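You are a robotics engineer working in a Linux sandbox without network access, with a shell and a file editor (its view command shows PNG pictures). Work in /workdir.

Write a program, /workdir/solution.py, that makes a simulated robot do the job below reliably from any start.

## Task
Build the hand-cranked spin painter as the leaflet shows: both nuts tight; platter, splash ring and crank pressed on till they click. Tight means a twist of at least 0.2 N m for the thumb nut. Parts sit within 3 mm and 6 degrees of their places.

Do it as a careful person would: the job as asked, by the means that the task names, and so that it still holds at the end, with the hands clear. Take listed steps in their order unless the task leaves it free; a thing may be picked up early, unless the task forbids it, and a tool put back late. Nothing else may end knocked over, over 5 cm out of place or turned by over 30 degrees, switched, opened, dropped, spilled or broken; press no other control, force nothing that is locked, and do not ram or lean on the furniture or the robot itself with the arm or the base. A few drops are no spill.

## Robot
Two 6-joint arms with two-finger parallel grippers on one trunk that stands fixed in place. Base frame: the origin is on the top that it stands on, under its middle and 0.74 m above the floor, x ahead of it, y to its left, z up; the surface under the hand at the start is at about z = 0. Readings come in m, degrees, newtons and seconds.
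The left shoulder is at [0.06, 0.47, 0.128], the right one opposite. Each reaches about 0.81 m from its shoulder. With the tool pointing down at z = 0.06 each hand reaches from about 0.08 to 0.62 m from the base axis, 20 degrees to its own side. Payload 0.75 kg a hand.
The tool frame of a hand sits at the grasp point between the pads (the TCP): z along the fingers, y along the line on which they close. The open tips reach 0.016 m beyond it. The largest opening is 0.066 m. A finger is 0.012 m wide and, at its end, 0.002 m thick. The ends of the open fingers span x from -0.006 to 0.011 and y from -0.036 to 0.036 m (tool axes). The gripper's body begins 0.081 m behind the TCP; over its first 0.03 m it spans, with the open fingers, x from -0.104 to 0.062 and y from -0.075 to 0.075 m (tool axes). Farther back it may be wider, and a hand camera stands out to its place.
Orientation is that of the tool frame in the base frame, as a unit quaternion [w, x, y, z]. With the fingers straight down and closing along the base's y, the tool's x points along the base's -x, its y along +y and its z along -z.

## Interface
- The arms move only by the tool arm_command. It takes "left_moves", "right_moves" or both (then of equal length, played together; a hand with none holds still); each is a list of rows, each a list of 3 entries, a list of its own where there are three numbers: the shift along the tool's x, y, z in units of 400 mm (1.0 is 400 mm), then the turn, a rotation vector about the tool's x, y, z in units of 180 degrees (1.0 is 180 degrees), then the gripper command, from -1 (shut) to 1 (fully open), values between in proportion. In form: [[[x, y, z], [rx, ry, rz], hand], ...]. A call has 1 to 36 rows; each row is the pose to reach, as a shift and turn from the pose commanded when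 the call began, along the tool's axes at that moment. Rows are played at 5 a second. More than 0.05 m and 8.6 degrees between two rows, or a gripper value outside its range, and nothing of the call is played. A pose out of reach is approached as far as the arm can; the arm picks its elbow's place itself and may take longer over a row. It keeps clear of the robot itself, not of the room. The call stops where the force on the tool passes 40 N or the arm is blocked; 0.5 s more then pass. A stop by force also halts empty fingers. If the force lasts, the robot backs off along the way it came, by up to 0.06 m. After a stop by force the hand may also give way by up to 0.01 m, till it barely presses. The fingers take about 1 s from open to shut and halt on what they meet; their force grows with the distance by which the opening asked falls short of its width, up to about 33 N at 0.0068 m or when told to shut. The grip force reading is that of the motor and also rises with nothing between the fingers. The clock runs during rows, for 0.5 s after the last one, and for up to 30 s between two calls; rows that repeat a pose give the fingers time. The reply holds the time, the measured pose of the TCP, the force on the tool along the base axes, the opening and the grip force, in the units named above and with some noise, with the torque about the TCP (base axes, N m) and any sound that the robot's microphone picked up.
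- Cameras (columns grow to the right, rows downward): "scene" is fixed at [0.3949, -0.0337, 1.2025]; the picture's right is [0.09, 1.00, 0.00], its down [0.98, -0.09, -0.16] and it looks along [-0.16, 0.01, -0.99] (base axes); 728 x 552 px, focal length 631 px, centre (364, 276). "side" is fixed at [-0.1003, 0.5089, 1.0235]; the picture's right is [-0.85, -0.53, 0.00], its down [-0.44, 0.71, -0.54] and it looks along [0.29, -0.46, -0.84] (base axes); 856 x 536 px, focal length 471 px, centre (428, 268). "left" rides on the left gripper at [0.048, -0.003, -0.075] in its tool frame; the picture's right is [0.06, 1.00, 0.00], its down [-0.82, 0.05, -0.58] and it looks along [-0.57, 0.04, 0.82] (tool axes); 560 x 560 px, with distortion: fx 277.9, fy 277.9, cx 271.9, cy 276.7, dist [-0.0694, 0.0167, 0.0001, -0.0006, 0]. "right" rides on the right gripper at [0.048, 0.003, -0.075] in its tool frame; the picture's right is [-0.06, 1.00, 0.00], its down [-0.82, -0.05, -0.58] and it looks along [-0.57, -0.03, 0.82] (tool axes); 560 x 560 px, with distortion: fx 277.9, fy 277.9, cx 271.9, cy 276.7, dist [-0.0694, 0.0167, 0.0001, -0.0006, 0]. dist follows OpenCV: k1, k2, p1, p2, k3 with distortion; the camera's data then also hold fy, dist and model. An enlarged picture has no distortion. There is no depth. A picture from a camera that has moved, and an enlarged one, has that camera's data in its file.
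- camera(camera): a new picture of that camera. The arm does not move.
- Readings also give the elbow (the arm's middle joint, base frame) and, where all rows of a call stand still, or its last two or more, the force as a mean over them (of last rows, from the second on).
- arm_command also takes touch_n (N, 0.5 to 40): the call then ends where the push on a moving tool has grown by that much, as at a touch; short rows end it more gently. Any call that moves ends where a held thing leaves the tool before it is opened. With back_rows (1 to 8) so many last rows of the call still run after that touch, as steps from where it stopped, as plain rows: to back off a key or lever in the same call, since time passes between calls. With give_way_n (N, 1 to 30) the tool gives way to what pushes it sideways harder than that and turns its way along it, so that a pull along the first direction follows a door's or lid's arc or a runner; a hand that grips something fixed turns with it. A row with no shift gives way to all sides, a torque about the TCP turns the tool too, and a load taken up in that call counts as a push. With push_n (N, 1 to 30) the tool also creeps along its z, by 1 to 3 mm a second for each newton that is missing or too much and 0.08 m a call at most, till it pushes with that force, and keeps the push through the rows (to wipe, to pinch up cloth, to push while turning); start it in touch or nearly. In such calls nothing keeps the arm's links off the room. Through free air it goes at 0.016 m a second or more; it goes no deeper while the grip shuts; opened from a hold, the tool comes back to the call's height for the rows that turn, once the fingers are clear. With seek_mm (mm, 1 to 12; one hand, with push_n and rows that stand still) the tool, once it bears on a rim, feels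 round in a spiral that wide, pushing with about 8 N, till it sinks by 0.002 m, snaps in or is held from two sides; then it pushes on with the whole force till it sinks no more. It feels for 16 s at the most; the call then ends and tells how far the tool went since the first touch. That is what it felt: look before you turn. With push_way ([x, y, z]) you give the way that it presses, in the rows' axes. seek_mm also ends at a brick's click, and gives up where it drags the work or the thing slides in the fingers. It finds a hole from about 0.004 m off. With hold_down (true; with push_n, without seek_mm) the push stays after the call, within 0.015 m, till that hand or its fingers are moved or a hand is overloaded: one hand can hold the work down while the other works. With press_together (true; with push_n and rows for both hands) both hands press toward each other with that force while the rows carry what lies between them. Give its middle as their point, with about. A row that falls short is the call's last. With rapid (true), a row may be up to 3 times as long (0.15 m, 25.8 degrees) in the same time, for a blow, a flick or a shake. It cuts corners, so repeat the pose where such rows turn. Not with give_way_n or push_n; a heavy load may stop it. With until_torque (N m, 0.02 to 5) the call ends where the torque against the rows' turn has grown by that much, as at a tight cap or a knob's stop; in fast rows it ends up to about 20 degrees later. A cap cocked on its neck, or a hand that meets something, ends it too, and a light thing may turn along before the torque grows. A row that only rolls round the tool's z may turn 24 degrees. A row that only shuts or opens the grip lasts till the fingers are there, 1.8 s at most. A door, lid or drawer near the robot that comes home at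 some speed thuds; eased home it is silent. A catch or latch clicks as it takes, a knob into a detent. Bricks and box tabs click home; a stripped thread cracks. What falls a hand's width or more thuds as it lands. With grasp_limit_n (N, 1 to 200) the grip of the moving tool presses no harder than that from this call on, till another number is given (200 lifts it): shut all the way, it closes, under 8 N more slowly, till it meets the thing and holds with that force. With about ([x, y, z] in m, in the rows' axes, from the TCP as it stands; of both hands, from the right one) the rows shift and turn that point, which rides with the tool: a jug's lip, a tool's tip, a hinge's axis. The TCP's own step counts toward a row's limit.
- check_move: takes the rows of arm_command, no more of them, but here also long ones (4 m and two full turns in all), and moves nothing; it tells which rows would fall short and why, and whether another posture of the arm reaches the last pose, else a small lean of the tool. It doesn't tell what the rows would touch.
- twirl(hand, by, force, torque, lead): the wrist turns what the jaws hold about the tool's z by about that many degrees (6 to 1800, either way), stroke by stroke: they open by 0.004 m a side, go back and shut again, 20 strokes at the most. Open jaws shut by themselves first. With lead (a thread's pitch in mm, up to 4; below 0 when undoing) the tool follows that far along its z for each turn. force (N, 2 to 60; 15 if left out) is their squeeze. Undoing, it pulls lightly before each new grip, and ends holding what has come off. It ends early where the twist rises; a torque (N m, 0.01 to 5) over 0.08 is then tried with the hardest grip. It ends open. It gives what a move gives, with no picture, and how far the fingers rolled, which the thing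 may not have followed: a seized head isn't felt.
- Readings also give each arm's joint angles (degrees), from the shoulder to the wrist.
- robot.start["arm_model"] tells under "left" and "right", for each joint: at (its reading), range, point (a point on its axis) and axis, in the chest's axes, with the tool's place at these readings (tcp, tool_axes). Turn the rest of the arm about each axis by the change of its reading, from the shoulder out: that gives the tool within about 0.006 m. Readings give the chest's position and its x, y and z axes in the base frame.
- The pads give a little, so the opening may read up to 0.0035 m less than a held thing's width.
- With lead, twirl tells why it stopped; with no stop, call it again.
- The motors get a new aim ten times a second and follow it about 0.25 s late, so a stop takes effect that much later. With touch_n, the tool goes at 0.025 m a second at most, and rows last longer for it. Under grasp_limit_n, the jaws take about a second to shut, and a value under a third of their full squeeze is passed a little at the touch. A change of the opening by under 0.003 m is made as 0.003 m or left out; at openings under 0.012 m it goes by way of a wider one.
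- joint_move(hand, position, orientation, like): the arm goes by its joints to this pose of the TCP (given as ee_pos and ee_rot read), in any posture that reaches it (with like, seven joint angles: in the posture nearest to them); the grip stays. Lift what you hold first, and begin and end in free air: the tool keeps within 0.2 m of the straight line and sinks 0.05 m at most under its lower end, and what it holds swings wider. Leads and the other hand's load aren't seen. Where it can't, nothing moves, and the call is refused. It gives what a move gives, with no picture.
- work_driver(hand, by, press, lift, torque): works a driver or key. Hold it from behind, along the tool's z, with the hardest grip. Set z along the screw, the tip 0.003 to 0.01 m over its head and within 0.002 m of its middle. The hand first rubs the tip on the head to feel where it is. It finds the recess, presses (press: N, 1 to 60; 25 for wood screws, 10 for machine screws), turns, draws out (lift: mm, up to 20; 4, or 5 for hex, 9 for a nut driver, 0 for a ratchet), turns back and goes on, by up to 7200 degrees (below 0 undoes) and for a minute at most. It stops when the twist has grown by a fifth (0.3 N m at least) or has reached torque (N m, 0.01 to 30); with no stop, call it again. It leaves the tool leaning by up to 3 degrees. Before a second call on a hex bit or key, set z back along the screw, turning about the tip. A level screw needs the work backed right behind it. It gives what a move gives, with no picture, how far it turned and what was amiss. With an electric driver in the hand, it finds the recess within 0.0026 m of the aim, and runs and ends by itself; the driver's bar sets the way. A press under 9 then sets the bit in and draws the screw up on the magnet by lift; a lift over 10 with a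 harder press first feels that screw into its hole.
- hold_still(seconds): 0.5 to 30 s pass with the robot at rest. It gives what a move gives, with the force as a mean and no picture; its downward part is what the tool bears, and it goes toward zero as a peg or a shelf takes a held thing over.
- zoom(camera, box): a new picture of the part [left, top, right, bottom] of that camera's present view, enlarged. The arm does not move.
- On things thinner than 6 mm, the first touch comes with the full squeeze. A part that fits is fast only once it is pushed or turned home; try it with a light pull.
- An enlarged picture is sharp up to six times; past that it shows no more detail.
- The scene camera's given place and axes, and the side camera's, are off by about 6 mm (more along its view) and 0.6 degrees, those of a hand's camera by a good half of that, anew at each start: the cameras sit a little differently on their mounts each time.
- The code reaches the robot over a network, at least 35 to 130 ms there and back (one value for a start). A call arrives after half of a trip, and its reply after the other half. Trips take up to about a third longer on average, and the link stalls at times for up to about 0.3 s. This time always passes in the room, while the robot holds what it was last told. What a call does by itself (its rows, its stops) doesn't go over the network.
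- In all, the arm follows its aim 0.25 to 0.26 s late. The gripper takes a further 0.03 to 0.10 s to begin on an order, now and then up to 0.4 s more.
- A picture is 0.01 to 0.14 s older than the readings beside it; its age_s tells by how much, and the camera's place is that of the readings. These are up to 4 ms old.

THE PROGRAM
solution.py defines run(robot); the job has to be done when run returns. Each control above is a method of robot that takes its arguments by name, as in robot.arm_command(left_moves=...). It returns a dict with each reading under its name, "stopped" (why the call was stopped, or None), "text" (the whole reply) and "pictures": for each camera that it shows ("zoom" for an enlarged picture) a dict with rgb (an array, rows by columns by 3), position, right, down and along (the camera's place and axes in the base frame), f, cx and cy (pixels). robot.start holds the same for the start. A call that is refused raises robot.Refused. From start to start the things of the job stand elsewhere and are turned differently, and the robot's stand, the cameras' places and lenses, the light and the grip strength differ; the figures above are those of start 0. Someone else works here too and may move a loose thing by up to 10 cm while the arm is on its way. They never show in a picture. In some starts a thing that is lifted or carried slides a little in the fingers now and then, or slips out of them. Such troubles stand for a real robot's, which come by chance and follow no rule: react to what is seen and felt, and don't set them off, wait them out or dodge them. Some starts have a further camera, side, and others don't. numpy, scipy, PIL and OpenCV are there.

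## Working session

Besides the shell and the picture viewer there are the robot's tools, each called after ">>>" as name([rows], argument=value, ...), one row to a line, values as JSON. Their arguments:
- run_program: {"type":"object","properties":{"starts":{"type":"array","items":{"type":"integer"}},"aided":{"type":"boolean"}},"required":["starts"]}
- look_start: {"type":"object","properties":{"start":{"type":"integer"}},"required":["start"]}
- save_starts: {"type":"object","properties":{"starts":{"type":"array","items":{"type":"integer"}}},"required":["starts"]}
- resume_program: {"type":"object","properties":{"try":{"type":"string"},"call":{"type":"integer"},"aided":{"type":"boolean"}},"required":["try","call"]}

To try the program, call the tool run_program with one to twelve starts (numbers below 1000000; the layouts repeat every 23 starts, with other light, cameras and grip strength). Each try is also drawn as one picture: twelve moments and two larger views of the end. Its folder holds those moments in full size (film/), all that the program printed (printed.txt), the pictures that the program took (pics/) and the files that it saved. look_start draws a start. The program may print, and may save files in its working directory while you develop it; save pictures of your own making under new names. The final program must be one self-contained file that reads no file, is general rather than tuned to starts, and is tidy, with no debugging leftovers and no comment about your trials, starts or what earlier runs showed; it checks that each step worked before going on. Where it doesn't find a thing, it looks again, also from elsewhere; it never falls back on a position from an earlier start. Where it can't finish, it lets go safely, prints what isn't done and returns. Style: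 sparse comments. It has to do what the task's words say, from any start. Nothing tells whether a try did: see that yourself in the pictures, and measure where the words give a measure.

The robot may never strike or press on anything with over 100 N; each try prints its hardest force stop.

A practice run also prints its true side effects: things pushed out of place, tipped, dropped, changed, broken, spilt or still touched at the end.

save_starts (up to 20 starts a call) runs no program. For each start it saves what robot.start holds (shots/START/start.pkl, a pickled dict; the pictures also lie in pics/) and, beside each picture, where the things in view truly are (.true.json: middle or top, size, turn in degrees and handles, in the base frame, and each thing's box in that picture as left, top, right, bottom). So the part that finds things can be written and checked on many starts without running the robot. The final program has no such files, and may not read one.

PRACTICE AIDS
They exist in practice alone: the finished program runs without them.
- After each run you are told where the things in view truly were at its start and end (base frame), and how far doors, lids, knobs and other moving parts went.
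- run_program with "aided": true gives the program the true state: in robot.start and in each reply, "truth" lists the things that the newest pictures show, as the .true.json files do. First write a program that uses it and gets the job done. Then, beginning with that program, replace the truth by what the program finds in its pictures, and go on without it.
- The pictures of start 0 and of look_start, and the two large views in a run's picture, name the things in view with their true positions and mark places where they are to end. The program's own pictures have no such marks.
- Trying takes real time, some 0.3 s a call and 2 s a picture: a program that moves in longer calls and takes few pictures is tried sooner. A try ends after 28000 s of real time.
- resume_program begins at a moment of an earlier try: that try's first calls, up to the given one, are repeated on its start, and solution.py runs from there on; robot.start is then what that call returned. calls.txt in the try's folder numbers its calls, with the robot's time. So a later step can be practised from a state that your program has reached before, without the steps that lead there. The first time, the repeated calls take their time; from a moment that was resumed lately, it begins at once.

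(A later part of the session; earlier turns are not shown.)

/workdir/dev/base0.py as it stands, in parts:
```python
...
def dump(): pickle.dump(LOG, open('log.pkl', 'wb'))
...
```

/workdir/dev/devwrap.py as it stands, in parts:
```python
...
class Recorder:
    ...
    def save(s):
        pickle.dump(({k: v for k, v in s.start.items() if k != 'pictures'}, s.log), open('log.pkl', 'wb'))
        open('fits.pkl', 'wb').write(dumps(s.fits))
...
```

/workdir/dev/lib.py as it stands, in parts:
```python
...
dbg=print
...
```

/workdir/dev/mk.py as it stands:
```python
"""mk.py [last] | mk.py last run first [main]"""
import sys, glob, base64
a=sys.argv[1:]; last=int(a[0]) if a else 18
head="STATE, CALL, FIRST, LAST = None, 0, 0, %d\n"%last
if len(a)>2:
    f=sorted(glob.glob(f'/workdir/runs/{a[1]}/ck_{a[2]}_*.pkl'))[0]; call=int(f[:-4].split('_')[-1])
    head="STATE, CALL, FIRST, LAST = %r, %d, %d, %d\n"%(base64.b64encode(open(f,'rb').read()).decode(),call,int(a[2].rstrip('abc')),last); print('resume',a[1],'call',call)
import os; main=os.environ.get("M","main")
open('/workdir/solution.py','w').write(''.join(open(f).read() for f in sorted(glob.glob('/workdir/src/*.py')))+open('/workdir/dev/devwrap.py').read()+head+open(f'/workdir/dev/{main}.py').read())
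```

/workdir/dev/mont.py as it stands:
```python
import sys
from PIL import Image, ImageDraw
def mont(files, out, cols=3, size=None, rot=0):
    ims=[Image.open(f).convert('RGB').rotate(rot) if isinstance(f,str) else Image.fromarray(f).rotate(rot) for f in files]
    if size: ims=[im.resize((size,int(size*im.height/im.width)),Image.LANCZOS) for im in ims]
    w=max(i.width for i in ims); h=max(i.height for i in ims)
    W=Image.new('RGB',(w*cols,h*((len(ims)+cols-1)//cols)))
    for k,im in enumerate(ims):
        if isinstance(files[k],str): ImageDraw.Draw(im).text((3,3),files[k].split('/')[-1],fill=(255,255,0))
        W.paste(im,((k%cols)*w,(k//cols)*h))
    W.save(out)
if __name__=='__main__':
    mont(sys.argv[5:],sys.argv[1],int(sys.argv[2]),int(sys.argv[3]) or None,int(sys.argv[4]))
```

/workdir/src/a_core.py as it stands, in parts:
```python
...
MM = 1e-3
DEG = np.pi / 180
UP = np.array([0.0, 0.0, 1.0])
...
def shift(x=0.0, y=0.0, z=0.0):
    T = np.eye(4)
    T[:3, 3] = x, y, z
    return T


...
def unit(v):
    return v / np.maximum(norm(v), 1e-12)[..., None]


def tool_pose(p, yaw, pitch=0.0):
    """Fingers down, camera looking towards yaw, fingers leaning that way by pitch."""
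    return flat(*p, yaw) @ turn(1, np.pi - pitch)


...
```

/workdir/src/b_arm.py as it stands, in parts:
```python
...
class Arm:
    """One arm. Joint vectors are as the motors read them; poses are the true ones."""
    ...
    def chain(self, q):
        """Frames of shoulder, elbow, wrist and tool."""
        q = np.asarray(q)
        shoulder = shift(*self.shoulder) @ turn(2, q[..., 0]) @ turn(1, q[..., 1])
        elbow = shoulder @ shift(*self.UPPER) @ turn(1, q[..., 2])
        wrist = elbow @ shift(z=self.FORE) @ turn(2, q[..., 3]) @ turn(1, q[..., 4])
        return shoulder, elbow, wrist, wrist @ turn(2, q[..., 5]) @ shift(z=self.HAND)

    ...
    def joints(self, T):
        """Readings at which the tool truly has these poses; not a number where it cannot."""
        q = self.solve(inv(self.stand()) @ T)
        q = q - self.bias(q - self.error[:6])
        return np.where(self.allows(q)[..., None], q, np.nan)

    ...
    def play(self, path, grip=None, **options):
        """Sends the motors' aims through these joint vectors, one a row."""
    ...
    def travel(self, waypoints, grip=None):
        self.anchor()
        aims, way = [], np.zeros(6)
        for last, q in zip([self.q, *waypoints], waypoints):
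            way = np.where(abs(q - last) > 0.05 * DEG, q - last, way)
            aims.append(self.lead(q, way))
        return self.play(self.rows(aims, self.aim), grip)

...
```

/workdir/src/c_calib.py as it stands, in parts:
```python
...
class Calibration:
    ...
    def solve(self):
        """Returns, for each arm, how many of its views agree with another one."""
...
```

```bash
cd /workdir; cat src/h_survey.py src/d_fit.py src/f_find.py
```

```text
# ---------------------------------------------------------------- surveying the table

class Survey:
    """Calibrates the arms and keeps track of where the parts are."""

    # Hand poses for the left arm: place, yaw, pitch and roll. The right arm mirrors them.
    HIGH_VIEWS = [(0.30, 0.30, 0.18, 30, 0, 0), (0.30, 0.28, 0.17, 120, -10, 0), (0.22, 0.12, 0.2, 40, -20, 0)]
    LOW_VIEWS = [(0.19, 0.17, 0.14, 150, 0, 15), (0.16, 0.07, 0.14, 60, 20, 0), (0.18, 0.0, 0.135, 0, -10, -12),
                 (0.28, 0.02, 0.14, 100, 0, 0), (0.32, 0.25, 0.14, -50, 5, 10)]

    def __init__(self, robot):
        self.robot = robot
        self.arms = {side: Arm(robot, side) for side in ("left", "right")}
        self.fixed = {camera: Picture(data, camera) for camera, data in robot.start["pictures"].items()
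                      if camera not in self.arms}
        self.calibration = Calibration(self.arms, self.fixed)
        self.room = Room(self.arms.values())
        self.tones, self.active = {}, None

    def go(self, arm, goal, width=None, load=()):
        if not reachable(goal):
            raise Failed("a pose is out of reach")
        if self.active not in (None, arm):
            self.park()
        self.active = arm
        grip = None if width is None else arm.opening(width)
        reply = arm.travel(self.room.route(arm, goal, max(arm.width, width or 0), load), grip)
        if reply["stopped"] or norm(arm.tool()[:3, 3] - arm.tool(goal)[:3, 3]) > 0.025:
            raise Failed("the arm did not get where it was sent")

    @staticmethod
    def parked(arm):
        return arm.joints(tool_pose((0.36, 0.88 * arm.shoulder[1], 0.24), 0))

    def park(self):
        if self.active:
            self.go(self.active, self.parked(self.active), Arm.OPEN)
            self.active = None

    def fixed_view(self, camera, box=None):
        if box is None:
            data = self.robot.camera(camera=camera)["pictures"][camera]
        else:
            data = self.robot.zoom(camera=camera, box=[int(b) for b in box])["pictures"]["zoom"]
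        picture = Picture(data, camera)
        picture.T, picture.table = self.calibration.pose(picture), self.tones.get(camera)
        picture.masks = placed([solid for arm in self.arms.values() for solid in arm.solids()], inv(picture.T))
        return picture

    def overview(self):
        """Whole and enlarged views of the work area from the fixed cameras."""
        pictures = [self.fixed_view(camera) for camera in self.fixed]
        area = np.mgrid[-0.05:0.66:0.03, -0.62:0.56:0.03, 0:1].reshape(3, -1).T
        for whole in list(pictures):
            uv = whole.project(area)
            uv = uv[whole.inside(uv)]
            low, size = uv.min(0), np.ptp(uv, axis=0)
            count = 3 if whole.source == "scene" else 2
            for corner in itertools.product(np.linspace(0, 1 - 1.2 / count, count), repeat=2):
                tile = low + size * corner, low + size * np.add(corner, 1.2 / count)
                if np.all((uv > tile[0]) & (uv < tile[1]), 1).mean() > 0.04:
                    pictures.append(self.fixed_view(whole.source, np.concatenate(tile)))
        return pictures

    def hand_view(self, arm, target=None, radius=0.0):
        """A picture from the hand's camera, enlarged to this radius round a target."""
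        box = None
        if target is not None:
            whole = arm.lens
            whole.T = arm.camera()
            half = np.clip(whole.f * radius / norm(target - whole.eye), whole.size[0] / 12, whole.size[0] / 2)
            middle = np.clip(whole.project(target), half, whole.size - half)
            box = *(middle - half), *(middle + half)
        picture = arm.look(box)
        picture.table = self.tones.get(arm.side)
        return picture

    def tour(self, arm, views):
        side, pictures = np.sign(arm.shoulder[1]), []
        for x, y, z, yaw, pitch, roll in views:
            T = tool_pose((x, side * y, z), -side * yaw * DEG, pitch * DEG) @ turn(0, side * roll * DEG)
            q = arm.joints(T)
            if reachable(q) and self.room.clearance(arm, q, Arm.OPEN, self.room.obstacles()) > 0.02:
                with contextlib.suppress(Failed):
                    self.go(arm, q, Arm.OPEN)
                    arm.play([arm.aim])
                    pictures.append(self.hand_view(arm))
        return pictures

    def calibrate(self, pictures):
        for picture in pictures:
            self.calibration.add(picture)
        agreed = self.calibration.solve()
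        for picture in pictures:
            picture.T = self.calibration.pose(picture)
        return agreed

    def set_tones(self, pictures):
        for source in {picture.source for picture in pictures} - set(self.tones):
            self.tones[source] = np.median([table_tone(picture) for picture in pictures if picture.source == source
                                            and picture.f < 1.2 * min(p.f for p in pictures if p.source == source)], 0)
        for picture in pictures:
            picture.table = self.tones[picture.source]

    def prepare(self):
        for arm in self.arms.values():
            arm.travel([self.parked(arm)], 1.0)
        pictures = self.overview()
        self.set_tones(pictures)
        self.calibrate(pictures)
        self.room.leaflet = find_leaflet(pictures[:len(self.fixed)])
        for arm, views in itertools.product(self.arms.values(), (self.HIGH_VIEWS, self.LOW_VIEWS)):
            toured = self.tour(arm, views)
            agreed = self.calibrate(toured)
            pictures += toured
        self.park()
        if min(agreed.values()) < 4:
            raise Failed("the arms could not be calibrated")
        for picture in pictures:
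            picture.T = self.calibration.pose(picture)
        self.set_tones(pictures)
        self.calibration.views.clear()
        self.take_stock(pictures, [*KIT, WASHER_REST, BRIDGE_REST])
        self.search(KIT)

    def take_stock(self, pictures, kinds):
        """Adds the parts that these pictures show; where two claim one spot, the larger and surer one stays."""
        seen = [Part(*s) for s in ranked([s for picture in pictures for s in sightings(picture, kinds)]) if s[2] > 0.42]
        claims = sorted(self.room.parts + seen, key=lambda part: (not part.fitted, -part.score * part.kind.radius ** 0.2))
        rests = [part.footprint for part in claims if part.kind is WASHER_REST]
        taken, kept = self.room.taken(), []
        for part in claims:
            outline = part.footprint
            if not part.fitted:
                if any(overlap(outline, other) > 0.6 for other in taken) or any(
                        {part.kind, other.kind} not in STACKS and overlap(outline, theirs) > 0.3 for other, theirs in kept):
                    continue
                if part.kind is WASHER and part.T[2, 3] > 0.01 and not any(overlap(outline, rest) > 0.5 for rest in rests):
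                    continue
            kept.append((part, outline))
        self.room.parts = [part for part, _ in kept]
        self.room.spread += [part.T[1, 3] for part in self.room.parts if part.score > SURE]

    def outlooks(self):
        """Pictures of the table from ever more places."""
        self.park()
        yield self.overview()
        for arm in self.arms.values():
            yield self.tour(arm, [(0.3, 0.16, 0.24, 0, 0, 0)]) + self.overview()
        for arm, bearing in itertools.product(self.arms.values(), range(-25, 110, 32)):
            ahead = np.array([np.cos(bearing * DEG), -np.sin(bearing * DEG)])
            yield self.tour(arm, [(*(abs(arm.shoulder[:2]) + out * ahead), 0.2, bearing, pitch, 0)
                                  for out, pitch in ((0.28, -35), (0.44, -10))])

    def search(self, wanted):
        """Looks until so many parts of each kind are known with some certainty."""
        def missing():
            return [kind for kind, count in wanted.items()
                    if sum(part.kind is kind and part.score > SURE for part in self.room.parts) < count]

        outlooks = self.outlooks()
        while missing() and (pictures := next(outlooks, None)) is not None:
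            self.take_stock(pictures, [*missing(), WASHER_REST])


# ---------------------------------------------------------------- fitting shapes to pictures

def outline(solids, picture, others=()):
    """The pieces of edge that a picture shows, with their pixels and normals there."""
    pieces = np.concatenate([solid.edges(picture.eye) for solid in solids])
    pieces = pieces[in_sight(picture, pieces.mean(1), [*solids, *others, *picture.blinds])]
    ends = picture.project(pieces)
    return pieces.mean(1), unit(ends[:, 1] - ends[:, 0])[:, ::-1] * (1, -1)


def nudge(pivot, step):
    return pivot @ twist(step) @ inv(pivot)


def pixel_shifts(picture, points, pivot, spread):
    uv = picture.project(points)
    return uv, np.array([picture.project(apply(nudge(pivot, row), points)) - uv
                         for row in np.diag(1e-3 * spread)]) * 1e3


def contrast(across, along):
    return np.maximum(across - along, 0) / (across + along + 0.07 ** 2)


def search(solids, T, picture, pivot, spread, others=()):
    """Tries a grid of small moves about the pivot. Returns the best pose, its score and the grid's steps."""
    points, normals = outline(placed(solids, T), picture, others)
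    if len(points) < 10:
        return T, 0.0, spread
    every = 1 + len(points) // 160
    uv, shifts = pixel_shifts(picture, points[::every], pivot, spread)
    reach, cell = norm(shifts).mean(1), 1.0
    while np.prod(2 * np.floor(reach / cell) + 1) > 2500:
        cell *= 1.15
    counts = np.floor(reach / cell)
    grid = np.stack(np.meshgrid(*[np.arange(-n, n + 1) / max(n, 1) for n in counts]), -1).reshape(-1, 6)
    room = np.abs(shifts).sum(0) + 4 * cell
    low = np.maximum((uv - room).min(0), 0).astype(int)
    crop = picture.tones[low[1]:int((uv + room)[:, 1].max()), low[0]:int((uv + room)[:, 0].max())]
    if min(crop.shape[:2]) < 4 * cell:
        return T, 0.0, spread
    crop = cv2.resize(crop, None, fx=1 / cell, fy=1 / cell, interpolation=cv2.INTER_AREA)
    gx, gy = cv2.Sobel(crop, -1, 1, 0, scale=0.25), cv2.Sobel(crop, -1, 0, 1, scale=0.25)
    xx, xy, yy = (gx * gx).sum(2), (gx * gy).sum(2), (gy * gy).sum(2)
    angles = np.arange(8, dtype=np.float32)[:, None, None] * np.pi / 8
    across = (xx + yy + (xx - yy) * np.cos(2 * angles)) / 2 + xy * np.sin(2 * angles)
    maps = contrast(across, xx + yy - across) * np.minimum(0.6 + across ** 2 / (across ** 2 + 0.002), 1.4)
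    bins = np.round(np.arctan2(*normals[::every].T[::-1]) * 8 / np.pi).astype(int) % 8
    at = ((uv - low + 0.5 + np.tensordot(grid, shifts, 1)) / cell).astype(int)
    scores = maps[bins, at[..., 1].clip(0, len(xx) - 1), at[..., 0].clip(0, xx.shape[1] - 1)].mean(1)
    scores *= 1 - 0.04 * (grid ** 2).sum(1)
    return nudge(pivot, grid[scores.argmax()] * spread) @ T, scores.max(), spread / np.maximum(counts, 1)


def nearest_edges(picture, uv, normals, window):
    """How far along each normal the likeliest edge lies, and how clear it is."""
    steps = np.arange(-window - 1, window + 1.01, 0.25)
    spots = uv[:, None] + steps[:, None] * normals[:, None]
    a, b, c = (sample(picture.tones, spots + k * normals[:, None, ::-1] * (1, -1)) for k in (-1, 0, 1))
    across = norm((a + b + c)[:, 8:] - (a + b + c)[:, :-8]) ** 2 / 9
    peak = np.pad((across[:, 1:-1] >= across[:, 2:]) & (across[:, 1:-1] >= across[:, :-2]), ((0, 0), (1, 1)))
    clear = peak * contrast(across, norm(a - c)[:, 4:-4] ** 2) * np.exp(-(steps[4:-4] / window) ** 2)
    return steps[4:-4][clear.argmax(1)], clear.max(1)


def refine(solids, T, pictures, pivot, spread, others=(), windows=(4, 3, 2, 2)):
    """Draws the shape's edges onto the pictures'. Returns the pose and the share of edges that were met."""
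    x, start = np.zeros(6), T
    for window in windows:
        rows = []
        for picture in pictures:
            points, normals = outline(placed(solids, T), picture, others)
            if len(points) >= 10:
                uv, shifts = pixel_shifts(picture, points, pivot, spread)
                rows.append(((shifts * normals).sum(2).T, *nearest_edges(picture, uv, normals, window)))
        if not rows:
            return start, 0.0
        J, gaps, clear = map(np.concatenate, zip(*rows))
        weighted = J.T * clear / (1 + (2.5 * gaps / window) ** 2) * min(1, 100 / len(gaps))
        x += np.linalg.solve(weighted @ J + 4 * np.eye(6), weighted @ gaps - 4 * x)
        T = nudge(pivot, x * spread) @ start
    return T, clear.mean()


def match(solids, T, picture, spread, pivot=None, others=()):
    """Finds a shape within `spread` (three shifts, three turns about the pivot) of a pose."""
    spread = np.array(spread, float)
    at = shift(*T[:3, 3]) if pivot is None else pivot
    found, _, steps = search(solids, T, picture, at, spread, others)
    at = shift(*found[:3, 3]) if pivot is None else pivot
    found = search(solids, found, picture, at, np.minimum(2 * steps, spread), others)[0]
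    return refine(solids, found, [picture], at, spread, others)


# ---------------------------------------------------------------- finding parts

# Brightness, red over green and green over blue, as logarithms against the table: middle and tolerance.
PAINTS = {
    "table": ((-0.1, 0.0, 0.0), (0.7, 0.1, 0.12)),
    "white": ((0.1, -0.15, -0.26), (0.7, 0.13, 0.15)),
    "cream": ((0.1, -0.13, -0.22), (0.7, 0.13, 0.13)),
    "black": ((-1.1, -0.11, -0.2), (0.85, 0.14, 0.17)),
    "sheen": ((-0.6, -0.14, -0.25), (1.1, 0.14, 0.18)),
    "brown": ((-0.65, 0.05, -0.13), (0.55, 0.13, 0.13)),
    "brass": ((-0.2, 0.03, 0.5), (0.9, 0.3, 0.36)),
    "yellow": ((-0.25, 0.0, 0.95), (0.8, 0.22, 0.5)),
    "red": ((-0.55, 0.72, -0.25), (0.8, 0.35, 0.25)),
    "blue": ((-0.75, -0.47, -0.57), (0.9, 0.28, 0.28)),
    "pink": ((-0.2, 0.33, -0.42), (0.8, 0.27, 0.22)),
    "green": ((-0.6, -0.42, 0.15), (0.9, 0.28, 0.28)),
}
WORK_AREA = np.array([[-0.14, -0.76], [0.74, 0.62]])


def table_tone(picture):
    spots = np.mgrid[0:0.5:0.01, -0.5:0.5:0.01, 0:1].reshape(3, -1).T
    tones = sample(picture.tones, picture.project(spots[in_sight(picture, spots, picture.blinds)]))
    return np.median(tones[(tones[:, 0] - tones[:, 2] > 0.15) & (tones[:, 1] > np.log(80))], 0)


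def painted(picture, paint, points=None):
    """Where a picture has a paint's colour: at these points, or as a mask."""
    tones = picture.tones if points is None else sample(picture.tones, picture.project(points))
    middle, tolerance = np.float32(PAINTS[paint])
    mix = np.float32([[1 / 3, 1, 0], [1 / 3, -1, 1], [1 / 3, 0, -1]])
    return ((((tones - picture.table) @ mix - middle) / tolerance) ** 2).sum(-1) < 1


def colour_share(kind, T, picture, others=()):
    points = np.concatenate([apply(T @ solid.at, solid.core) for solid in kind.coloured])
    seen = in_sight(picture, points, [*others, *picture.blinds, *placed(kind.solids[len(kind.coloured):], T) * (kind is CRANK)])
    return max(painted(picture, paint, points[seen]).mean() for paint in kind.paints) if seen.sum() > 3 else 0.0


def blobs(picture, paint):
    mask = cv2.morphologyEx(painted(picture, paint).astype(np.uint8), cv2.MORPH_OPEN, np.ones((2, 2), np.uint8))
    contours, nesting = cv2.findContours(mask, cv2.RETR_CCOMP, cv2.CHAIN_APPROX_SIMPLE)
    return [cv2.convexHull(c).astype(np.float32) for k, c in enumerate(contours)
            if nesting[0, k, 3] < 0 and cv2.contourArea(c) > 30]


def centroid(polygon):
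    m = cv2.moments(polygon)
    return np.array([m["m10"], m["m01"]]) / max(m["m00"], 1e-9)


def guesses(kind, blob, picture):
    """Poses in which a part would look about like this patch of colour."""
    area, middle = cv2.contourArea(blob), centroid(blob)
    found = []
    for rest in kind.rests:
        points = apply(rest, kind.coloured_hull)
        height = points[:, 2].mean()
        spot = picture.ground(middle, height)[0] * (1, 1, 0)
        if np.any(spot[:2] < WORK_AREA[0]) or np.any(spot[:2] > WORK_AREA[1]):
            continue
        span = kind.period if upright(rest) else 2 * np.pi
        trials = []
        for yaw in np.arange(0, span, 7.5 * DEG) if span > np.pi / 4 else [0.0]:
            T = shift(*spot) @ turn(2, yaw) @ shift(*-points.mean(0)[:2])
            shape = cv2.convexHull(picture.project(apply(T, points)).astype(np.float32))
            own, off = cv2.contourArea(shape), middle - centroid(shape)
            if not 0.15 < area / (own + 1) < 4:
                break
            both = cv2.intersectConvexConvex(shape + np.float32(off), blob)[0]
            T[:2, 3] += (spot - picture.ground(middle - off, height)[0])[:2]
            trials.append((both / (own + area - both), T @ rest))
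        found += [trial for k, trial in enumerate(trials)
                  if trial[0] >= max(0.45, trials[k - 1][0], trials[(k + 1) % len(trials)][0])]
    found.sort(key=lambda trial: -trial[0])
    return [T for share, T in found[:6] if share > found[0][0] - 0.15]


def upright(T):
    return T[2, 2] > 0.97


def judge(kind, T, picture, reach, others=()):
    """Fits a resting part near a pose. Returns the pose and how well its edges and its colour agree, from 0 to 1."""
    swing = min(kind.period / 2 if upright(T) else 1, 10 * DEG + 6 * DEG * (kind.radius < 0.1))
    T, edges = match(kind.solids, T, picture, [reach, reach, 0, 0, 0, swing], others=others)
    return T, edges, colour_share(kind, T, picture, others)


def sightings(picture, kinds):
    patches = {paint: blobs(picture, paint) for paint in {paint for kind in kinds for paint in kind.paints}}
    for kind in kinds:
        for blob in itertools.chain(*map(patches.get, kind.paints)):
            for guess in guesses(kind, blob, picture):
                whole = in_sight(picture, apply(guess, kind.coloured_hull), picture.blinds).mean()
                sharp = 2 * kind.radius * picture.f / norm(guess[:3, 3] - picture.eye)
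                if whole > 0.7 and sharp > 13:
                    T, edges, colour = judge(kind, guess, picture, 4 * MM + 0.12 * kind.radius)
                    score = edges * min(1.0, colour / 0.7)
                    if score > 0.3:
                        yield kind, T, score * min(1.0, sharp / 30)


def alike(kind, a, b):
    turned = wrap(yaw_of(a) - yaw_of(b), kind.period) if kind.period > np.pi / 4 else 0
    return norm(a[:3, 3] - b[:3, 3]) < 7 * MM and a[:3, 2] @ b[:3, 2] > 0.9 and abs(turned) < 20 * DEG


def ranked(seen):
    """The sightings, best first, each scored together with those that agree with it."""
    scored = []
    for kind, T, score in seen:
        support = sorted((s for other, U, s in seen if other is kind and alike(kind, T, U)), reverse=True)
        scored.append((kind, T, score + 0.25 * sum(support[1:4])))
    return sorted(scored, key=lambda sighting: -sighting[2])


def find_leaflet(pictures):
    """The foot of the leaflet: the pose that has paper on its sheet and bare table round its foot."""
    sheet = apply(turn(1, 30 * DEG), np.mgrid[0:1, -0.2:0.201:0.05, 0.01:0.2:0.06].reshape(3, -1).T)
    bare = np.r_[np.mgrid[-0.012:0, -0.2:0.201:0.04, 0:1].reshape(3, -1).T,
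                 np.mgrid[-0.02:0.03:0.01, -0.222:0.23:0.444, 0:1].reshape(3, -1).T]
    places = np.mgrid[0.38:0.66:0.008, -0.32:0.25:0.008, 0:1].reshape(3, -1).T
    best = (-np.inf, None)
    masks = [[painted(picture, paint).astype(np.float32) for paint in ("table", "white")] for picture in pictures]
    for yaw in np.arange(-12, 13, 3) * DEG:
        score = np.zeros(len(places))
        for picture, (table, white) in zip(pictures, masks):
            for points, mask in ((sheet, white - 2 * table), (bare, table - 2 * white)):
                uv = picture.project(places[:, None] + apply(turn(2, yaw), points))
                score += (sample(mask, uv) * picture.inside(uv)).mean(1)
        if score.max() > best[0]:
            best = score.max(), flat(*places[score.argmax()], yaw)
    foot = best[1]
    for picture in pictures[:1]:
        foot = match(LEAFLET, foot, picture, [0.02, 0.05, 0, 0, 0, 4 * DEG])[0]
    return foot
```

```bash
cd /workdir; cat src/a_solids.py src/c_calib.py dev/devwrap.py; cat dev/s.sh dev/lg.py dev/vf.py dev/ed.py dev/x3.py; ls runs
```

```text
# ---------------------------------------------------------------- solids

def circle(radius, n=None):
    a = np.linspace(0, 2 * np.pi, (n or int(np.clip(3 * radius, 20, 96))) + 1)
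    return radius * np.c_[np.cos(a), np.sin(a)]


def polygon(radius, sides, phase=0.0):
    """A regular outline with its flats at this radius, in pieces of about 2 mm."""
    a = np.linspace(0, 2 * np.pi, sides + 1) + phase * DEG
    corners = radius / np.cos(np.pi / sides) * np.c_[np.cos(a), np.sin(a)]
    pieces = int(norm(corners[1] - corners[0]) / 2.3)
    return np.concatenate([np.linspace(p, q, pieces, False) for p, q in zip(corners, corners[1:])] + [corners[:1]])


def loop(outline, z):
    points = np.c_[outline, np.full(len(outline), z)]
    return np.stack([points[:-1], points[1:]], 1)


def line(a, b, n):
    points = np.linspace(a, b, n + 1)
    return np.stack([points[:-1], points[1:]], 1)


def teeth(count, tip):
    """Flanks of a gear's teeth, the first tooth along x."""
    widths = (1.2, 1.4, 1.2, 0.5) if count < 20 else (2.0, 1.75, 1.3, 0.6)
    flank = np.c_[tip - np.array([4.6, 3.2, 1.7, 0.1]), widths]
    tooth = np.concatenate([loop(flank, 0), loop(flank * (1, -1), 0), loop([[tip, -0.4], [tip, 0.4]], 0)])
    return np.concatenate([apply(turn(2, 2 * np.pi * k / count), tooth) for k in range(count)])


class Solid:
    """A piece of a shape: its edges, what it hides and how far points are from it."""

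    SKIN = 0.2 * MM
    at = np.eye(4)

    def moved(self, T):
        other = copy.copy(self)
        other.at = T @ self.at
        return other

    def edges(self, eye):
        return apply(self.at, self.own_edges(apply(inv(self.at), eye)))

    def own_edges(self, eye):
        return self.lines

    def showing(self, *loops):
        """The same solid, with only these outlines (mm), each at its height, for edges."""
        self.lines = np.concatenate([loop(outline, z) for outline, z in loops]) * MM
        return self

    def hides(self, points, eye):
        back = inv(self.at)
        start = apply(back, points)
        return self.crosses(start, apply(back, eye) - start)

    def distance(self, points):
        return self.gap(apply(inv(self.at), points))


class Round(Solid):
    """A cylinder about z, in mm; it may be bored, bevelled at the top, or toothed."""

    def __init__(self, radius, low, high, bore=0.0, bevel=0.0, x=0.0, count=0):
        self.at, self.toothed = shift(x * MM), count > 0
        self.radius, self.low, self.high, self.bore, self.bevel = np.array([radius, low, high, bore, bevel]) * MM
        if count:
            lines = [teeth(count, radius) + (0, 0, high)]
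        else:
            lines = [loop(circle(radius), z) for z in (low, high - bevel)]
        if bevel:
            lines.append(loop(circle(radius - bevel), high))
        if bore:
            lines += [loop(circle(bore), z) for z in (low, high)]
        self.lines = np.concatenate(lines) * MM
        self.core = np.concatenate([loop(circle(bore + (radius - bore) * k, 12), low + (high - low) * h)[:, 0]
                                    for k, h in ((0.4, 0.9), (0.65, 0.5))]) * MM
        self.hull = np.concatenate([loop(circle(radius), z)[::2, 0] for z in
                                    np.linspace(low, high, 2 + int((high - low) / 12))]) * MM

    def own_edges(self, eye):
        away = norm(eye[:2])
        if self.toothed or self.high - self.low < 5 * MM or away < 1.5 * self.radius:
            return self.lines
        n = 1 + int((self.high - self.low) / (1.5 * MM))
        sides = [self.radius * np.array([np.cos(a), np.sin(a)])
                 for a in np.arctan2(eye[1], eye[0]) + np.array([-1, 1]) * np.arccos(self.radius / away)]
        return np.concatenate([self.lines] + [line([*p, self.low], [*p, self.high - self.bevel], n) for p in sides])

    def crosses(self, start, way):
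        ends = np.array([[self.low + self.SKIN], [self.high - self.bevel - self.SKIN]])
        t = np.sort(np.clip((ends - start[:, 2]) / (way[:, 2] + 1e-12), 0, 1), 0)
        p, d = start[:, :2], way[:, :2]
        nearest = np.clip(-(p * d).sum(1) / ((d * d).sum(1) + 1e-12), t[0], t[1])
        r = norm(p + d * np.stack([nearest, t[0], t[1]])[..., None])
        outer = self.radius - (5.5 * MM if self.toothed else self.SKIN)
        return (t[1] > t[0]) & (r[0] < outer) & (r[1:].max(0) > self.bore + self.SKIN)

    def gap(self, points):
        r, z = norm(points[..., :2]), points[..., 2]
        across = np.maximum(r - self.radius, self.bore - r) if self.bore else r - self.radius
        along = np.maximum(self.low - z, z - self.high)
        return np.hypot(across.clip(0), along.clip(0)) + np.maximum(across, along).clip(max=0)


class Convex(Solid):
    """The hull of some corners, in mm."""

    def __init__(self, corners):
        self.hull = np.array(corners) * MM
        self.planes = np.unique(ConvexHull(self.hull).equations.round(7), axis=0)

    def crosses(self, start, way):
        slope = way @ self.planes[:, :3].T + 1e-12
        t = -(start @ self.planes[:, :3].T + self.planes[:, 3] + self.SKIN) / slope
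        return np.where(slope < 0, t, 0).max(1).clip(0) < np.where(slope > 0, t, 1).min(1).clip(max=1)

    def gap(self, points):
        beyond = points @ self.planes[:, :3].T + self.planes[:, 3]
        return beyond.max(-1)


class Block(Convex):
    """A box between two corners, in mm, with round holes (x, radius) along its middle."""

    def __init__(self, low, high, holes=()):
        corners = np.array(list(itertools.product(*zip(low, high))), float)
        super().__init__(corners)
        self.lines = np.concatenate(
            [line(a, b, int(np.clip(norm(a - b) / 2.5, 3, 40))) for a, b in itertools.combinations(corners, 2)
             if np.count_nonzero(a - b) == 1] +
            [loop(circle(r) + (x, 0), high[2]) for x, r in holes]) * MM
        shares = np.array(list(itertools.product(np.linspace(0.1, 0.9, 8), (0.2, 0.5, 0.8), [0.8])))
        self.core = (corners[0] + (corners[-1] - corners[0]) * shares) * MM
        self.hull = self.lines[::2, 0]


def box(low, high):
    return Convex(list(itertools.product(*zip(low, high))))


def placed(solids, T):
    return [solid.moved(T) for solid in solids]


def hull(solids):
    return np.concatenate([apply(solid.at, solid.hull) for solid in solids])


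def in_sight(picture, points, solids):
    seen = picture.inside(picture.project(points)) & ((points - picture.eye) @ picture.T[:3, 2] > 0.02)
    for solid in solids:
        if seen.any():
            seen[seen] = ~solid.hides(points[seen], picture.eye)
    return seen

# ---------------------------------------------------------------- calibration

def landmarks(picture):
    """Marks on the table top, found in a view straightened onto it."""
    reach = 1.6 * picture.eye[2] if picture.joints is not None else 3.0
    border = picture.ground(np.array(list(itertools.product((0, 0.5, 1), repeat=2))) * picture.size)
    low = np.maximum(np.maximum(border.min(0), picture.eye - reach)[:2], (-0.15, -0.7))
    high = np.minimum(np.minimum(border.max(0), picture.eye + reach)[:2], (0.7, 0.7))
    if np.any(high - low < 0.03):
        return None
    cell = max(0.7 * MM, np.sqrt(np.prod(high - low)) / 600)
    grid = np.stack(np.meshgrid(*map(np.arange, low, high, (cell, cell)), [0.0], indexing="ij"), -1)[:, :, 0]
    uv = picture.project(grid)
    image = cv2.GaussianBlur(sample(picture.rgb, uv), (0, 0), 1.0).astype(np.float32) + 8
    usable = picture.inside(uv) & (image.max(2) > 75) & (norm((grid - picture.eye)[..., :2]) < reach)
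    if usable.sum() < 1000:
        return None
    hue = np.diff(np.log(image), axis=2)
    grey = np.clip(250 * norm((hue - np.median(hue[usable], 0)) * (1.5, 1)), 0, 255).astype(np.uint8)
    mask = cv2.erode(usable.astype(np.uint8), np.ones((11, 11)))
    keys, looks = cv2.SIFT_create(700, contrastThreshold=0.015, enable_precise_upscale=True).detectAndCompute(grey, mask)
    if len(keys) < 10:
        return None
    places = low + cell * np.array([k.pt[::-1] for k in keys])
    return places, looks, picture.rays(picture.project(np.c_[places, np.zeros(len(places))]))


def shared_marks(a, b):
    pairs = np.array([(m.queryIdx, m.trainIdx) for m, n in cv2.BFMatcher().knnMatch(a[1], b[1], k=2)
                      if m.distance < 0.8 * n.distance], int).reshape(-1, 2)
    pairs = pairs[norm(a[0][pairs[:, 0]] - b[0][pairs[:, 1]]) < 0.08]
    if len(pairs) < 10:
        return None
    H, good = cv2.findHomography(a[0][pairs[:, 0]] / MM, b[0][pairs[:, 1]] / MM, cv2.RANSAC, 0.8)
    if H is None or good.sum() < 10:
        return None
    pairs = pairs[good.ravel() > 0]
    pairs = pairs[::1 + len(pairs) // 40]
    return a[2][pairs[:, 0]], b[2][pairs[:, 1]]


class Calibration:
    """Joint offsets and camera poses that make all views of the table agree."""

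    ARM = np.r_[[3 * DEG] * 6, [3 * MM] * 3, [0.4 * DEG] * 3, [0.1 * DEG] * 3, 7 * MM, 7 * MM, 3 * MM, [0.5 * DEG] * 2]
    FIXED = np.r_[[6 * MM] * 3, [0.6 * DEG] * 3]

    def __init__(self, arms, fixed):
        self.arms = arms
        self.spread = np.concatenate([self.ARM] * len(arms) + [self.FIXED] * len(fixed))
        ends = np.cumsum([0] + [len(self.ARM)] * len(arms) + [len(self.FIXED)] * len(fixed))
        self.slots = dict(zip([*arms, *fixed], map(slice, ends, ends[1:])))
        self.values = np.zeros(len(self.spread))
        self.views, self.links = [], []

    def pose(self, picture, values=None):
        own = (self.values if values is None else values)[self.slots[picture.source]]
        if picture.source in self.arms:
            return self.arms[picture.source].camera(picture.joints, own)
        return picture.given @ twist(own)

    def add(self, picture):
        marks = landmarks(picture)
        if marks is None:
            return
        for k, (other, theirs) in enumerate(self.views):
            if picture.source in self.arms or other.source != picture.source:
                shared = shared_marks(marks, theirs)
                if shared:
                    self.links.append((len(self.views), k, *shared))
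        self.views.append((picture, marks))

    def gaps(self, values):
        poses = [self.pose(picture, values) for picture, _ in self.views]
        return np.concatenate([on_plane(poses[i], a) - on_plane(poses[j], b)
                               for i, j, a, b in self.links])[:, :2].ravel() / (0.5 * MM)

    def solve(self):
        """Returns, for each arm, how many of its views agree with another one."""
        if not self.links:
            return dict.fromkeys(self.arms, 0)
        x = self.values / self.spread
        for scale in (40, 20, 10, 5, 2.5, 1.5, 1, 1, 1):
            r = self.gaps(x * self.spread)
            J = np.array([self.gaps((x + d) * self.spread) - r for d in 1e-4 * np.eye(len(x))]) / 1e-4
            weighted = J / (1 + (r / scale) ** 2)
            x -= np.linalg.solve(weighted @ J.T + np.eye(len(x)), weighted @ r + x)
        self.values = x * self.spread
        for side, arm in self.arms.items():
            arm.error = self.values[self.slots[side]]
        for picture, _ in self.views:
            picture.T = self.pose(picture)
        pieces = np.split(np.abs(self.gaps(self.values)), np.cumsum([2 * len(a) for _, _, a, _ in self.links]))
        agreed = {k for link, r in zip(self.links, pieces) if np.median(r) < 1.5 for k in link[:2]}
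        return {side: sum(self.views[k][0].source == side for k in agreed) for side in self.arms}


import pickle, time, sys, os, io, base64, zlib, traceback
np.set_printoptions(precision=2, suppress=True, linewidth=220)
_LOGF = None
_R = None
def dbg(*a):
    global _LOGF
    if _LOGF is None: _LOGF = open('dbg.txt', 'w')
    print(f'{_R.n if _R else 0:4d}', *a, file=_LOGF, flush=True)
def pose(T): return '[%.1f %.1f %.1f | %.1f tilt %.1f]' % (*(T[:3, 3] / MM), yaw_of(T) / DEG, np.arccos(np.clip(T[2, 2], -1, 1)) / DEG)
def six(d): return '(%.2f %.2f %.2f | %.2f %.2f %.2f)' % (*(d[:3] / MM), *(d[3:] / DEG))
def _named():
    out = {'K:' + k: v for k, v in globals().items() if isinstance(v, Kind)}
    out.update({'S:%d' % i: s for i, s in enumerate(SEATS)})
    out.update({'G:%s:%d' % (k.name, i): g for k, gs in GRIPS.items() for i, g in enumerate(gs)})
    out.update({'C:' + k: v for k, v in globals().items() if isinstance(v, type) and v.__module__ == Kind.__module__})
    out['robot'] = _R
    return out
def dumps(obj):
    ids = {id(v): k for k, v in _named().items() if v is not None}
    class P(pickle.Pickler):
        def persistent_id(s, o):
            if isinstance(o, np.ndarray) and o.ndim == 3 and o.shape[0] > 200 and o.shape[1] > 200: return 'none'
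            return ids.get(id(o))
    f = io.BytesIO(); P(f).dump(obj); return zlib.compress(f.getvalue())
def loads(b):
    named = _named()
    class U(pickle.Unpickler):
        def persistent_load(s, k): return named.get(k)
    return U(io.BytesIO(zlib.decompress(b))).load()
class Recorder:
    def __init__(s, robot):
        global _R
        _R = s
        s._r, s.start, s.Refused, s.log, s.n, s.npic = robot, robot.start, robot.Refused, [], 0, 0
        s.t = 0; s.fits = []
    def __getattr__(s, name):
        def call(**kw):
            s.n += 1
            r = getattr(s._r, name)(**kw)
            s.t = r.get('time', s.t)
            if name in ('camera', 'zoom'): s.npic += 1
            s.log.append((name, kw, {k: v for k, v in r.items() if k not in ('pictures', 'truth')}))
            ex = [x for x in r['text'].split('\n') if not x.startswith(('left_', 'right_', 'chest', 'time', 'left joints', 'right joints', 'taken', 'hardest', 'stops so')) and 'of its own' not in x]
            if ex and name not in ('camera', 'zoom', 'check_move'): dbg(f'   [{name}]', ' | '.join(ex)[:400])
            return r
        return call
    def save(s):
        pickle.dump(({k: v for k, v in s.start.items() if k != 'pictures'}, s.log), open('log.pkl', 'wb'))
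        open('fits.pkl', 'wb').write(dumps(s.fits))
def checkpoint(ws, tag):
    views, links = ws.calibration.views, ws.calibration.links
    ws.calibration.views, ws.calibration.links = [], []
    open(f'ck_{tag}_{_R.n}.pkl', 'wb').write(dumps(ws))
    ws.calibration.views, ws.calibration.links = views, links
_pic_init = Picture.__init__
def _pi(self, *a):
    _pic_init(self, *a); self.no = _R.npic if _R else 0; self.call = _R.n if _R else 0
Picture.__init__ = _pi
_match = match
def match(solids, T, picture, spread, pivot=None, others=()):
    out = _match(solids, T, picture, spread, pivot, others)
    f = sys._getframe(1); names = []
    while f: names.append(f.f_code.co_name); f = f.f_back
    if _R and 'sightings' not in names:
        bare = copy.copy(picture); bare.rgb = None; bare.__dict__.pop('tones', None)
        if 'find_work' in names: return out
        _R.fits.append(dict(by=names[:3], solids=solids, T=T, picture=bare, spread=spread, pivot=pivot, others=others, out=out))
        dbg('      fit', len(_R.fits) - 1, names[0] if names[0] != 'judge' else names[1], 'pic', picture.no, six(difference(out[0], T)), '%.2f' % out[1])
    return out
#!/bin/bash
# s.sh run : short log
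grep -v '  approach\|  lower \|  carry\|fit .* \(feel\|inspect\|check\|find_leaflet\)' /workdir/runs/$1*/dbg.txt | sed 's/np.float64//g; s/array//g' | cut -c1-${2:-210}
import sys,pickle,numpy as np
np.set_printoptions(precision=2, suppress=True, linewidth=220)
run,a,b=sys.argv[1],int(sys.argv[2]),int(sys.argv[3]); off=int(sys.argv[4]) if len(sys.argv)>4 else 0
st,log=pickle.load(open(f'/workdir/runs/{run}/log.pkl','rb'))
for i,(n,kw,r) in enumerate(log):
    k=i+1+off
    if a<=k<=b and n not in('zoom','camera','check_move'):
        side=kw.get('hand') or ('left' if 'left_moves' in kw else 'right'); mv=kw.get(side+'_moves')
        print(k,n[:5],side[0],len(mv) if mv else '', np.array(mv[-1][0])*400 if mv else '', 'pos',np.array(r[side+'_ee_pos'])*1e3,'q',np.delete(r[side+'_joint angles'],2),'F',r[side+'_force'],'w %.1f'%(r[side+'_grip_width']*1e3), r['stopped'] or '')
import sys; sys.path.insert(0,'/workdir/dev')
from lib import *
a=sys.argv[1:]
viewfits(a[0],[int(x) for x in a[1].split(',')],cols=int(a[2]) if len(a)>2 else 3,size=int(a[3]) if len(a)>3 else 500,plain=len(a)>4)
def sub(f, a, b):
    f='/workdir/src/'+f; s=open(f).read(); assert s.count(a)==1, (f, a[:50], s.count(a)); open(f,'w').write(s.replace(a,b))
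def between(f, a, b, new):
    f='/workdir/src/'+f; s=open(f).read(); i=s.index(a); j=s.index(b,i) if b else len(s); open(f,'w').write(s[:i]+new+s[j:])

def probe(ws, seat, tag):
    arm = ws.active; pic = ws.hand_view(arm); B = ws.part(BASE).T; g = ws.goal(seat)
    oth = ws.room.solids(*ws.work) + (placed(ws.held.kind.solids, ws.carried) if ws.held else [])
    T, s = _match(ws.work_solids(), B, pic, [3 * MM, 3 * MM, 0, 0, 0, 1 * DEG], shift(*g[:3, 3]), oth)
    T6, s6 = refine(ws.work_solids(), T, [pic], shift(*g[:3, 3] + seat.depth * UP), np.array([3 * MM, 3 * MM, 3 * MM, 1.5 * DEG, 1.5 * DEG, DEG]), oth)
    R = turn(2, -arm.q[0])[:3, :3]; m = g[:3, 3] + seat.depth * UP
    d = lambda T: R @ (apply(T @ inv(B), m) - m) / MM
    here = R @ ((ws.carried if ws.held else arm.tool() @ PINCH)[:3, 3] - m) / MM
    dbg('PROBE %-8s' % tag, 'at', here, 'base', d(T)[:2], '%.2f' % s, '6dof', d(T6), R @ rotvec(T6 @ inv(B)) / DEG, '%.2f' % s6, 'q', arm.q[:5] / DEG, 'F', R @ arm.force)

def run(robot):
    robot = Recorder(robot); t = time.time(); k = -1
    try:
        ws = Workshop(robot); ws.prepare(); ws.part(BASE).fitted = True
        for k in range(2):
            seat = SEATS[k]; plan = ws.plan(seat); arm = plan.arm; part = plan.part
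            ws.go(arm, plan.place.hover, plan.grip.opening); ws.sight(seat); probe(ws, seat, 'sight')
            if k == 0:
                p0 = (arm.tool() @ PINCH)[:3, 3]; R = turn(2, arm.q[0])[:3, :3]
                for name, d in (('out', (6, 0, 0)), ('in', (0, 0, 0)), ('in', (-6, 0, 0)), ('out', (0, 0, 0)), ('left', (0, 6, 0)), ('right', (0, 0, 0)), ('right', (0, -6, 0)), ('left', (0, 0, 0)), ('up', (0, 0, 10)), ('down', (0, 0, 0)), ('down', (0, 0, -12)), ('up', (0, 0, 0))):
                    arm.glide(p0 + R @ np.array(d) * MM, PINCH); probe(ws, seat, name)
            ws.take(plan); rise = ws.room.rise(part, ws.goal(seat))
            goal = ws.carry(ws.goal(seat), plan.place.tool, rise, 1.2 * DEG); probe(ws, seat, 'carried')
            glide = arm.glide
            def g2(*a): glide(*a); probe(ws, seat, 'glide')
            arm.glide = g2
            wig = ws.wiggle
            def w2(*a): wig(*a); probe(ws, seat, 'wiggle')
            ws.wiggle = w2
            ws.insert(seat, goal); del arm.glide, ws.wiggle
            ws.release(goal, rise); probe(ws, seat, 'released'); ws.check(seat, part)
    except Exception:
        dbg(traceback.format_exc()); print(k, traceback.format_exc()[-80:])
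    finally:
        robot.save()
002_start0
003_start0
004_start0
005_start0
005_start23
006_start0
006_start1
006_start2
006_start7
007_start1
007_start4
008_start0
009_start1
010_start1
010_start3
011_start1
012_start1
013_start1
014_start1
015_start1
016_start0
017_start1
017_start10
017_start2
017_start4
017_start5
017_start7
018_start1
019_start1
020_start1
021_start1
022_start1
023_start1
024_start1
024_start2
024_start4
024_start5
025_start1
025_start5
026_start0
026_start1
026_start10
026_start11
026_start2
026_start3
026_start4
026_start5
026_start6
026_start7
026_start8
026_start9
027_start0
027_start5
027_start6
```

```bash
cd /workdir/dev; cat > x4.py <<'EOF'

def run(robot):
    robot = Recorder(robot); out = []
    try:
        arm = Arm(robot, "left")
        p0 = np.array([0.33, 0.2, 0.16]); o = unit((p0 - arm.shoulder) * (1, 1, 0)); t = np.cross(UP, o); R = np.array([o, t, UP])
        arm.travel([arm.joints(tool_pose(p0, np.arctan2(o[1], o[0]) + 0.6))], 0.0)
        A0 = arm.chain(arm.aim)[-1]
        def go(ds, tag):
            arm.play(arm.solve(np.array([shift(*(np.array(d) * MM) @ R) for d in ds]) @ A0))
            r = arm.reply
            out.append((tag, np.array(ds[-1]), R @ (np.array(r['left_ee_pos']) - A0[:3, 3]) / MM, (arm.aim - arm.q) / DEG, R @ arm.force, R @ r['left_ft_torque'], arm.q.copy(), robot.t))
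        for ax in (1, 0, 2):
            for v in [*np.arange(0, 7, 0.4), *np.arange(7, -7, -0.4), *np.arange(-7, 0.1, 0.5)]:
                d = np.zeros(3); d[ax] = v; go([d, d, d], 'step%d' % ax)
        rng = np.random.default_rng(1)
        for k in range(12):
            c = rng.uniform(-1.5, 1.5, 3)
            a = np.linspace(7, 1, 33)
            go([c + a[i] * np.array([np.cos(i * np.pi / 2), np.sin(i * np.pi / 2), 0]) for i in range(33)] + [c] * 3, 'dith')
        for k in range(4):
            go([c] * 10, 'still')
    except Exception:
        dbg(traceback.format_exc()); print(traceback.format_exc()[-300:])
    finally:
        pickle.dump(out, open('x4.pkl', 'wb')); robot.save()
EOF
M=x4 python mk.py; cat lib.py | head -60
```

```text
import sys, glob, json, pickle, os
from PIL import Image
for _f in sorted(glob.glob('/workdir/src/*.py')): exec(compile(open(_f).read(), _f, 'exec'))
np.set_printoptions(precision=2, suppress=True, linewidth=220)
def loadpic(f, source=None):
    d = json.load(open(f[:-4] + '.json')); d['rgb'] = np.array(Image.open(f).convert('RGB')); return d
class FakeRobot:
    def __init__(s, run):
        s.start, s.log = pickle.load(open(run + '/log.pkl', 'rb'))
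        s.start['pictures'] = {f.split('_')[-1][:-4]: loadpic(f) for f in glob.glob(run + '/pics/000_*.png')}
def picfiles(run):
    return [f for f in sorted(glob.glob(run + '/pics/*.png'), key=lambda f: int(f.split('/')[-1].split('_')[0])) if not f.split('/')[-1].startswith('000_')]
from mont import mont
def unpack(d):
    p = Picture.__new__(Picture); p.__dict__.update(d); return p
def loadviews(run):
    out, arms = pickle.load(open(run + '/views.pkl', 'rb'))
    return [(n, unpack(d)) for n, d in out], arms
def replay(run, n=None):
    """pictures of a run, in order, with joints"""
    rb = FakeRobot(run); arms = {s: Arm(rb, s) for s in ('left', 'right')}; fs = iter(picfiles(run)); out = []; last = rb.start
    for i, (name, kw, r) in enumerate(rb.log):
        if name in ('camera', 'zoom'):
            p = Picture(loadpic(next(fs)), kw['camera']); p.call = i + 1
            if p.source in arms:
                a = arms[p.source]; p.joints = a.solve(p.given @ inv(a.mount)); p.masks = placed(fingers(last[p.source + '_grip_width']), inv(a.mount))
            out.append(p)
            if n and len(out) >= n: break
        else: last = r
    return rb, arms, out
def overlay(p,solids,others=(),scale=1,col=(0,255,255),im=None):
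    if im is None: im=cv2.resize(p.rgb,None,fx=scale,fy=scale,interpolation=cv2.INTER_CUBIC)
    pts,_=outline(list(solids),p,others)
    for u in p.project(pts): cv2.circle(im,tuple(np.round(((u+.5)*scale-.5)*16).astype(int)),13,col,-1,cv2.LINE_AA,4)
    return im
KINDS=[*KIT,WASHER_REST,BRIDGE_REST]
dbg=print
KN={k.name:k for k in KINDS}; KN['spinner base']=BASE
def truth_pose(t):
    return flat(t['centre'][0],t['centre'][1],t['foot_top_z'][0],t['yaw']*DEG)
def loadpics(run):
    out=[]
    for d in pickle.load(open(run+'/pics.pkl','rb')):
        p=unpack(d); p.masks=getattr(p,'masks',[]); out.append(p)
    return out
def crop(p,at,r,size=200):
    uv=p.project(np.array(at)); h=p.f*r/norm(np.array(at)-p.eye); s=size/(2*h)
    return cv2.warpAffine(p.rgb,np.float32([[s,0,size/2-s*uv[0]],[0,s,size/2-s*uv[1]]]),(size,size),flags=cv2.INTER_CUBIC)
def label(im,t):
    im=im.copy(); cv2.putText(im,t,(2,12),0,0.42,(0,0,0),3); cv2.putText(im,t,(2,12),0,0.42,(255,255,0),1); return im
def show(run,kind,T,r=None):
    ims=[]
    for k,p in enumerate(loadpics(run)):
        if in_sight(p,T[None,:3,3].copy(),[])[0]:
            U,sc=judge(kind,T,p,0.008); pts=np.concatenate([apply(U@s.at,s.core) for s in kind.coloured])
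            t=np.median(sample(p.tones,p.project(pts)),0)-p.table
            ims.append(label(crop(p,T[:3,3],r or kind.radius*1.8),'%d %.2f %.2f|%.1f %.2f %.2f'%(k,sc,colour_share(kind,U,p),t.mean(),t[0]-t[1],t[1]-t[2])))
    return ims
exec(open('/workdir/dev/devwrap.py').read().split('_pic_init')[0]); dbg=print
def picfile(run, call):
```

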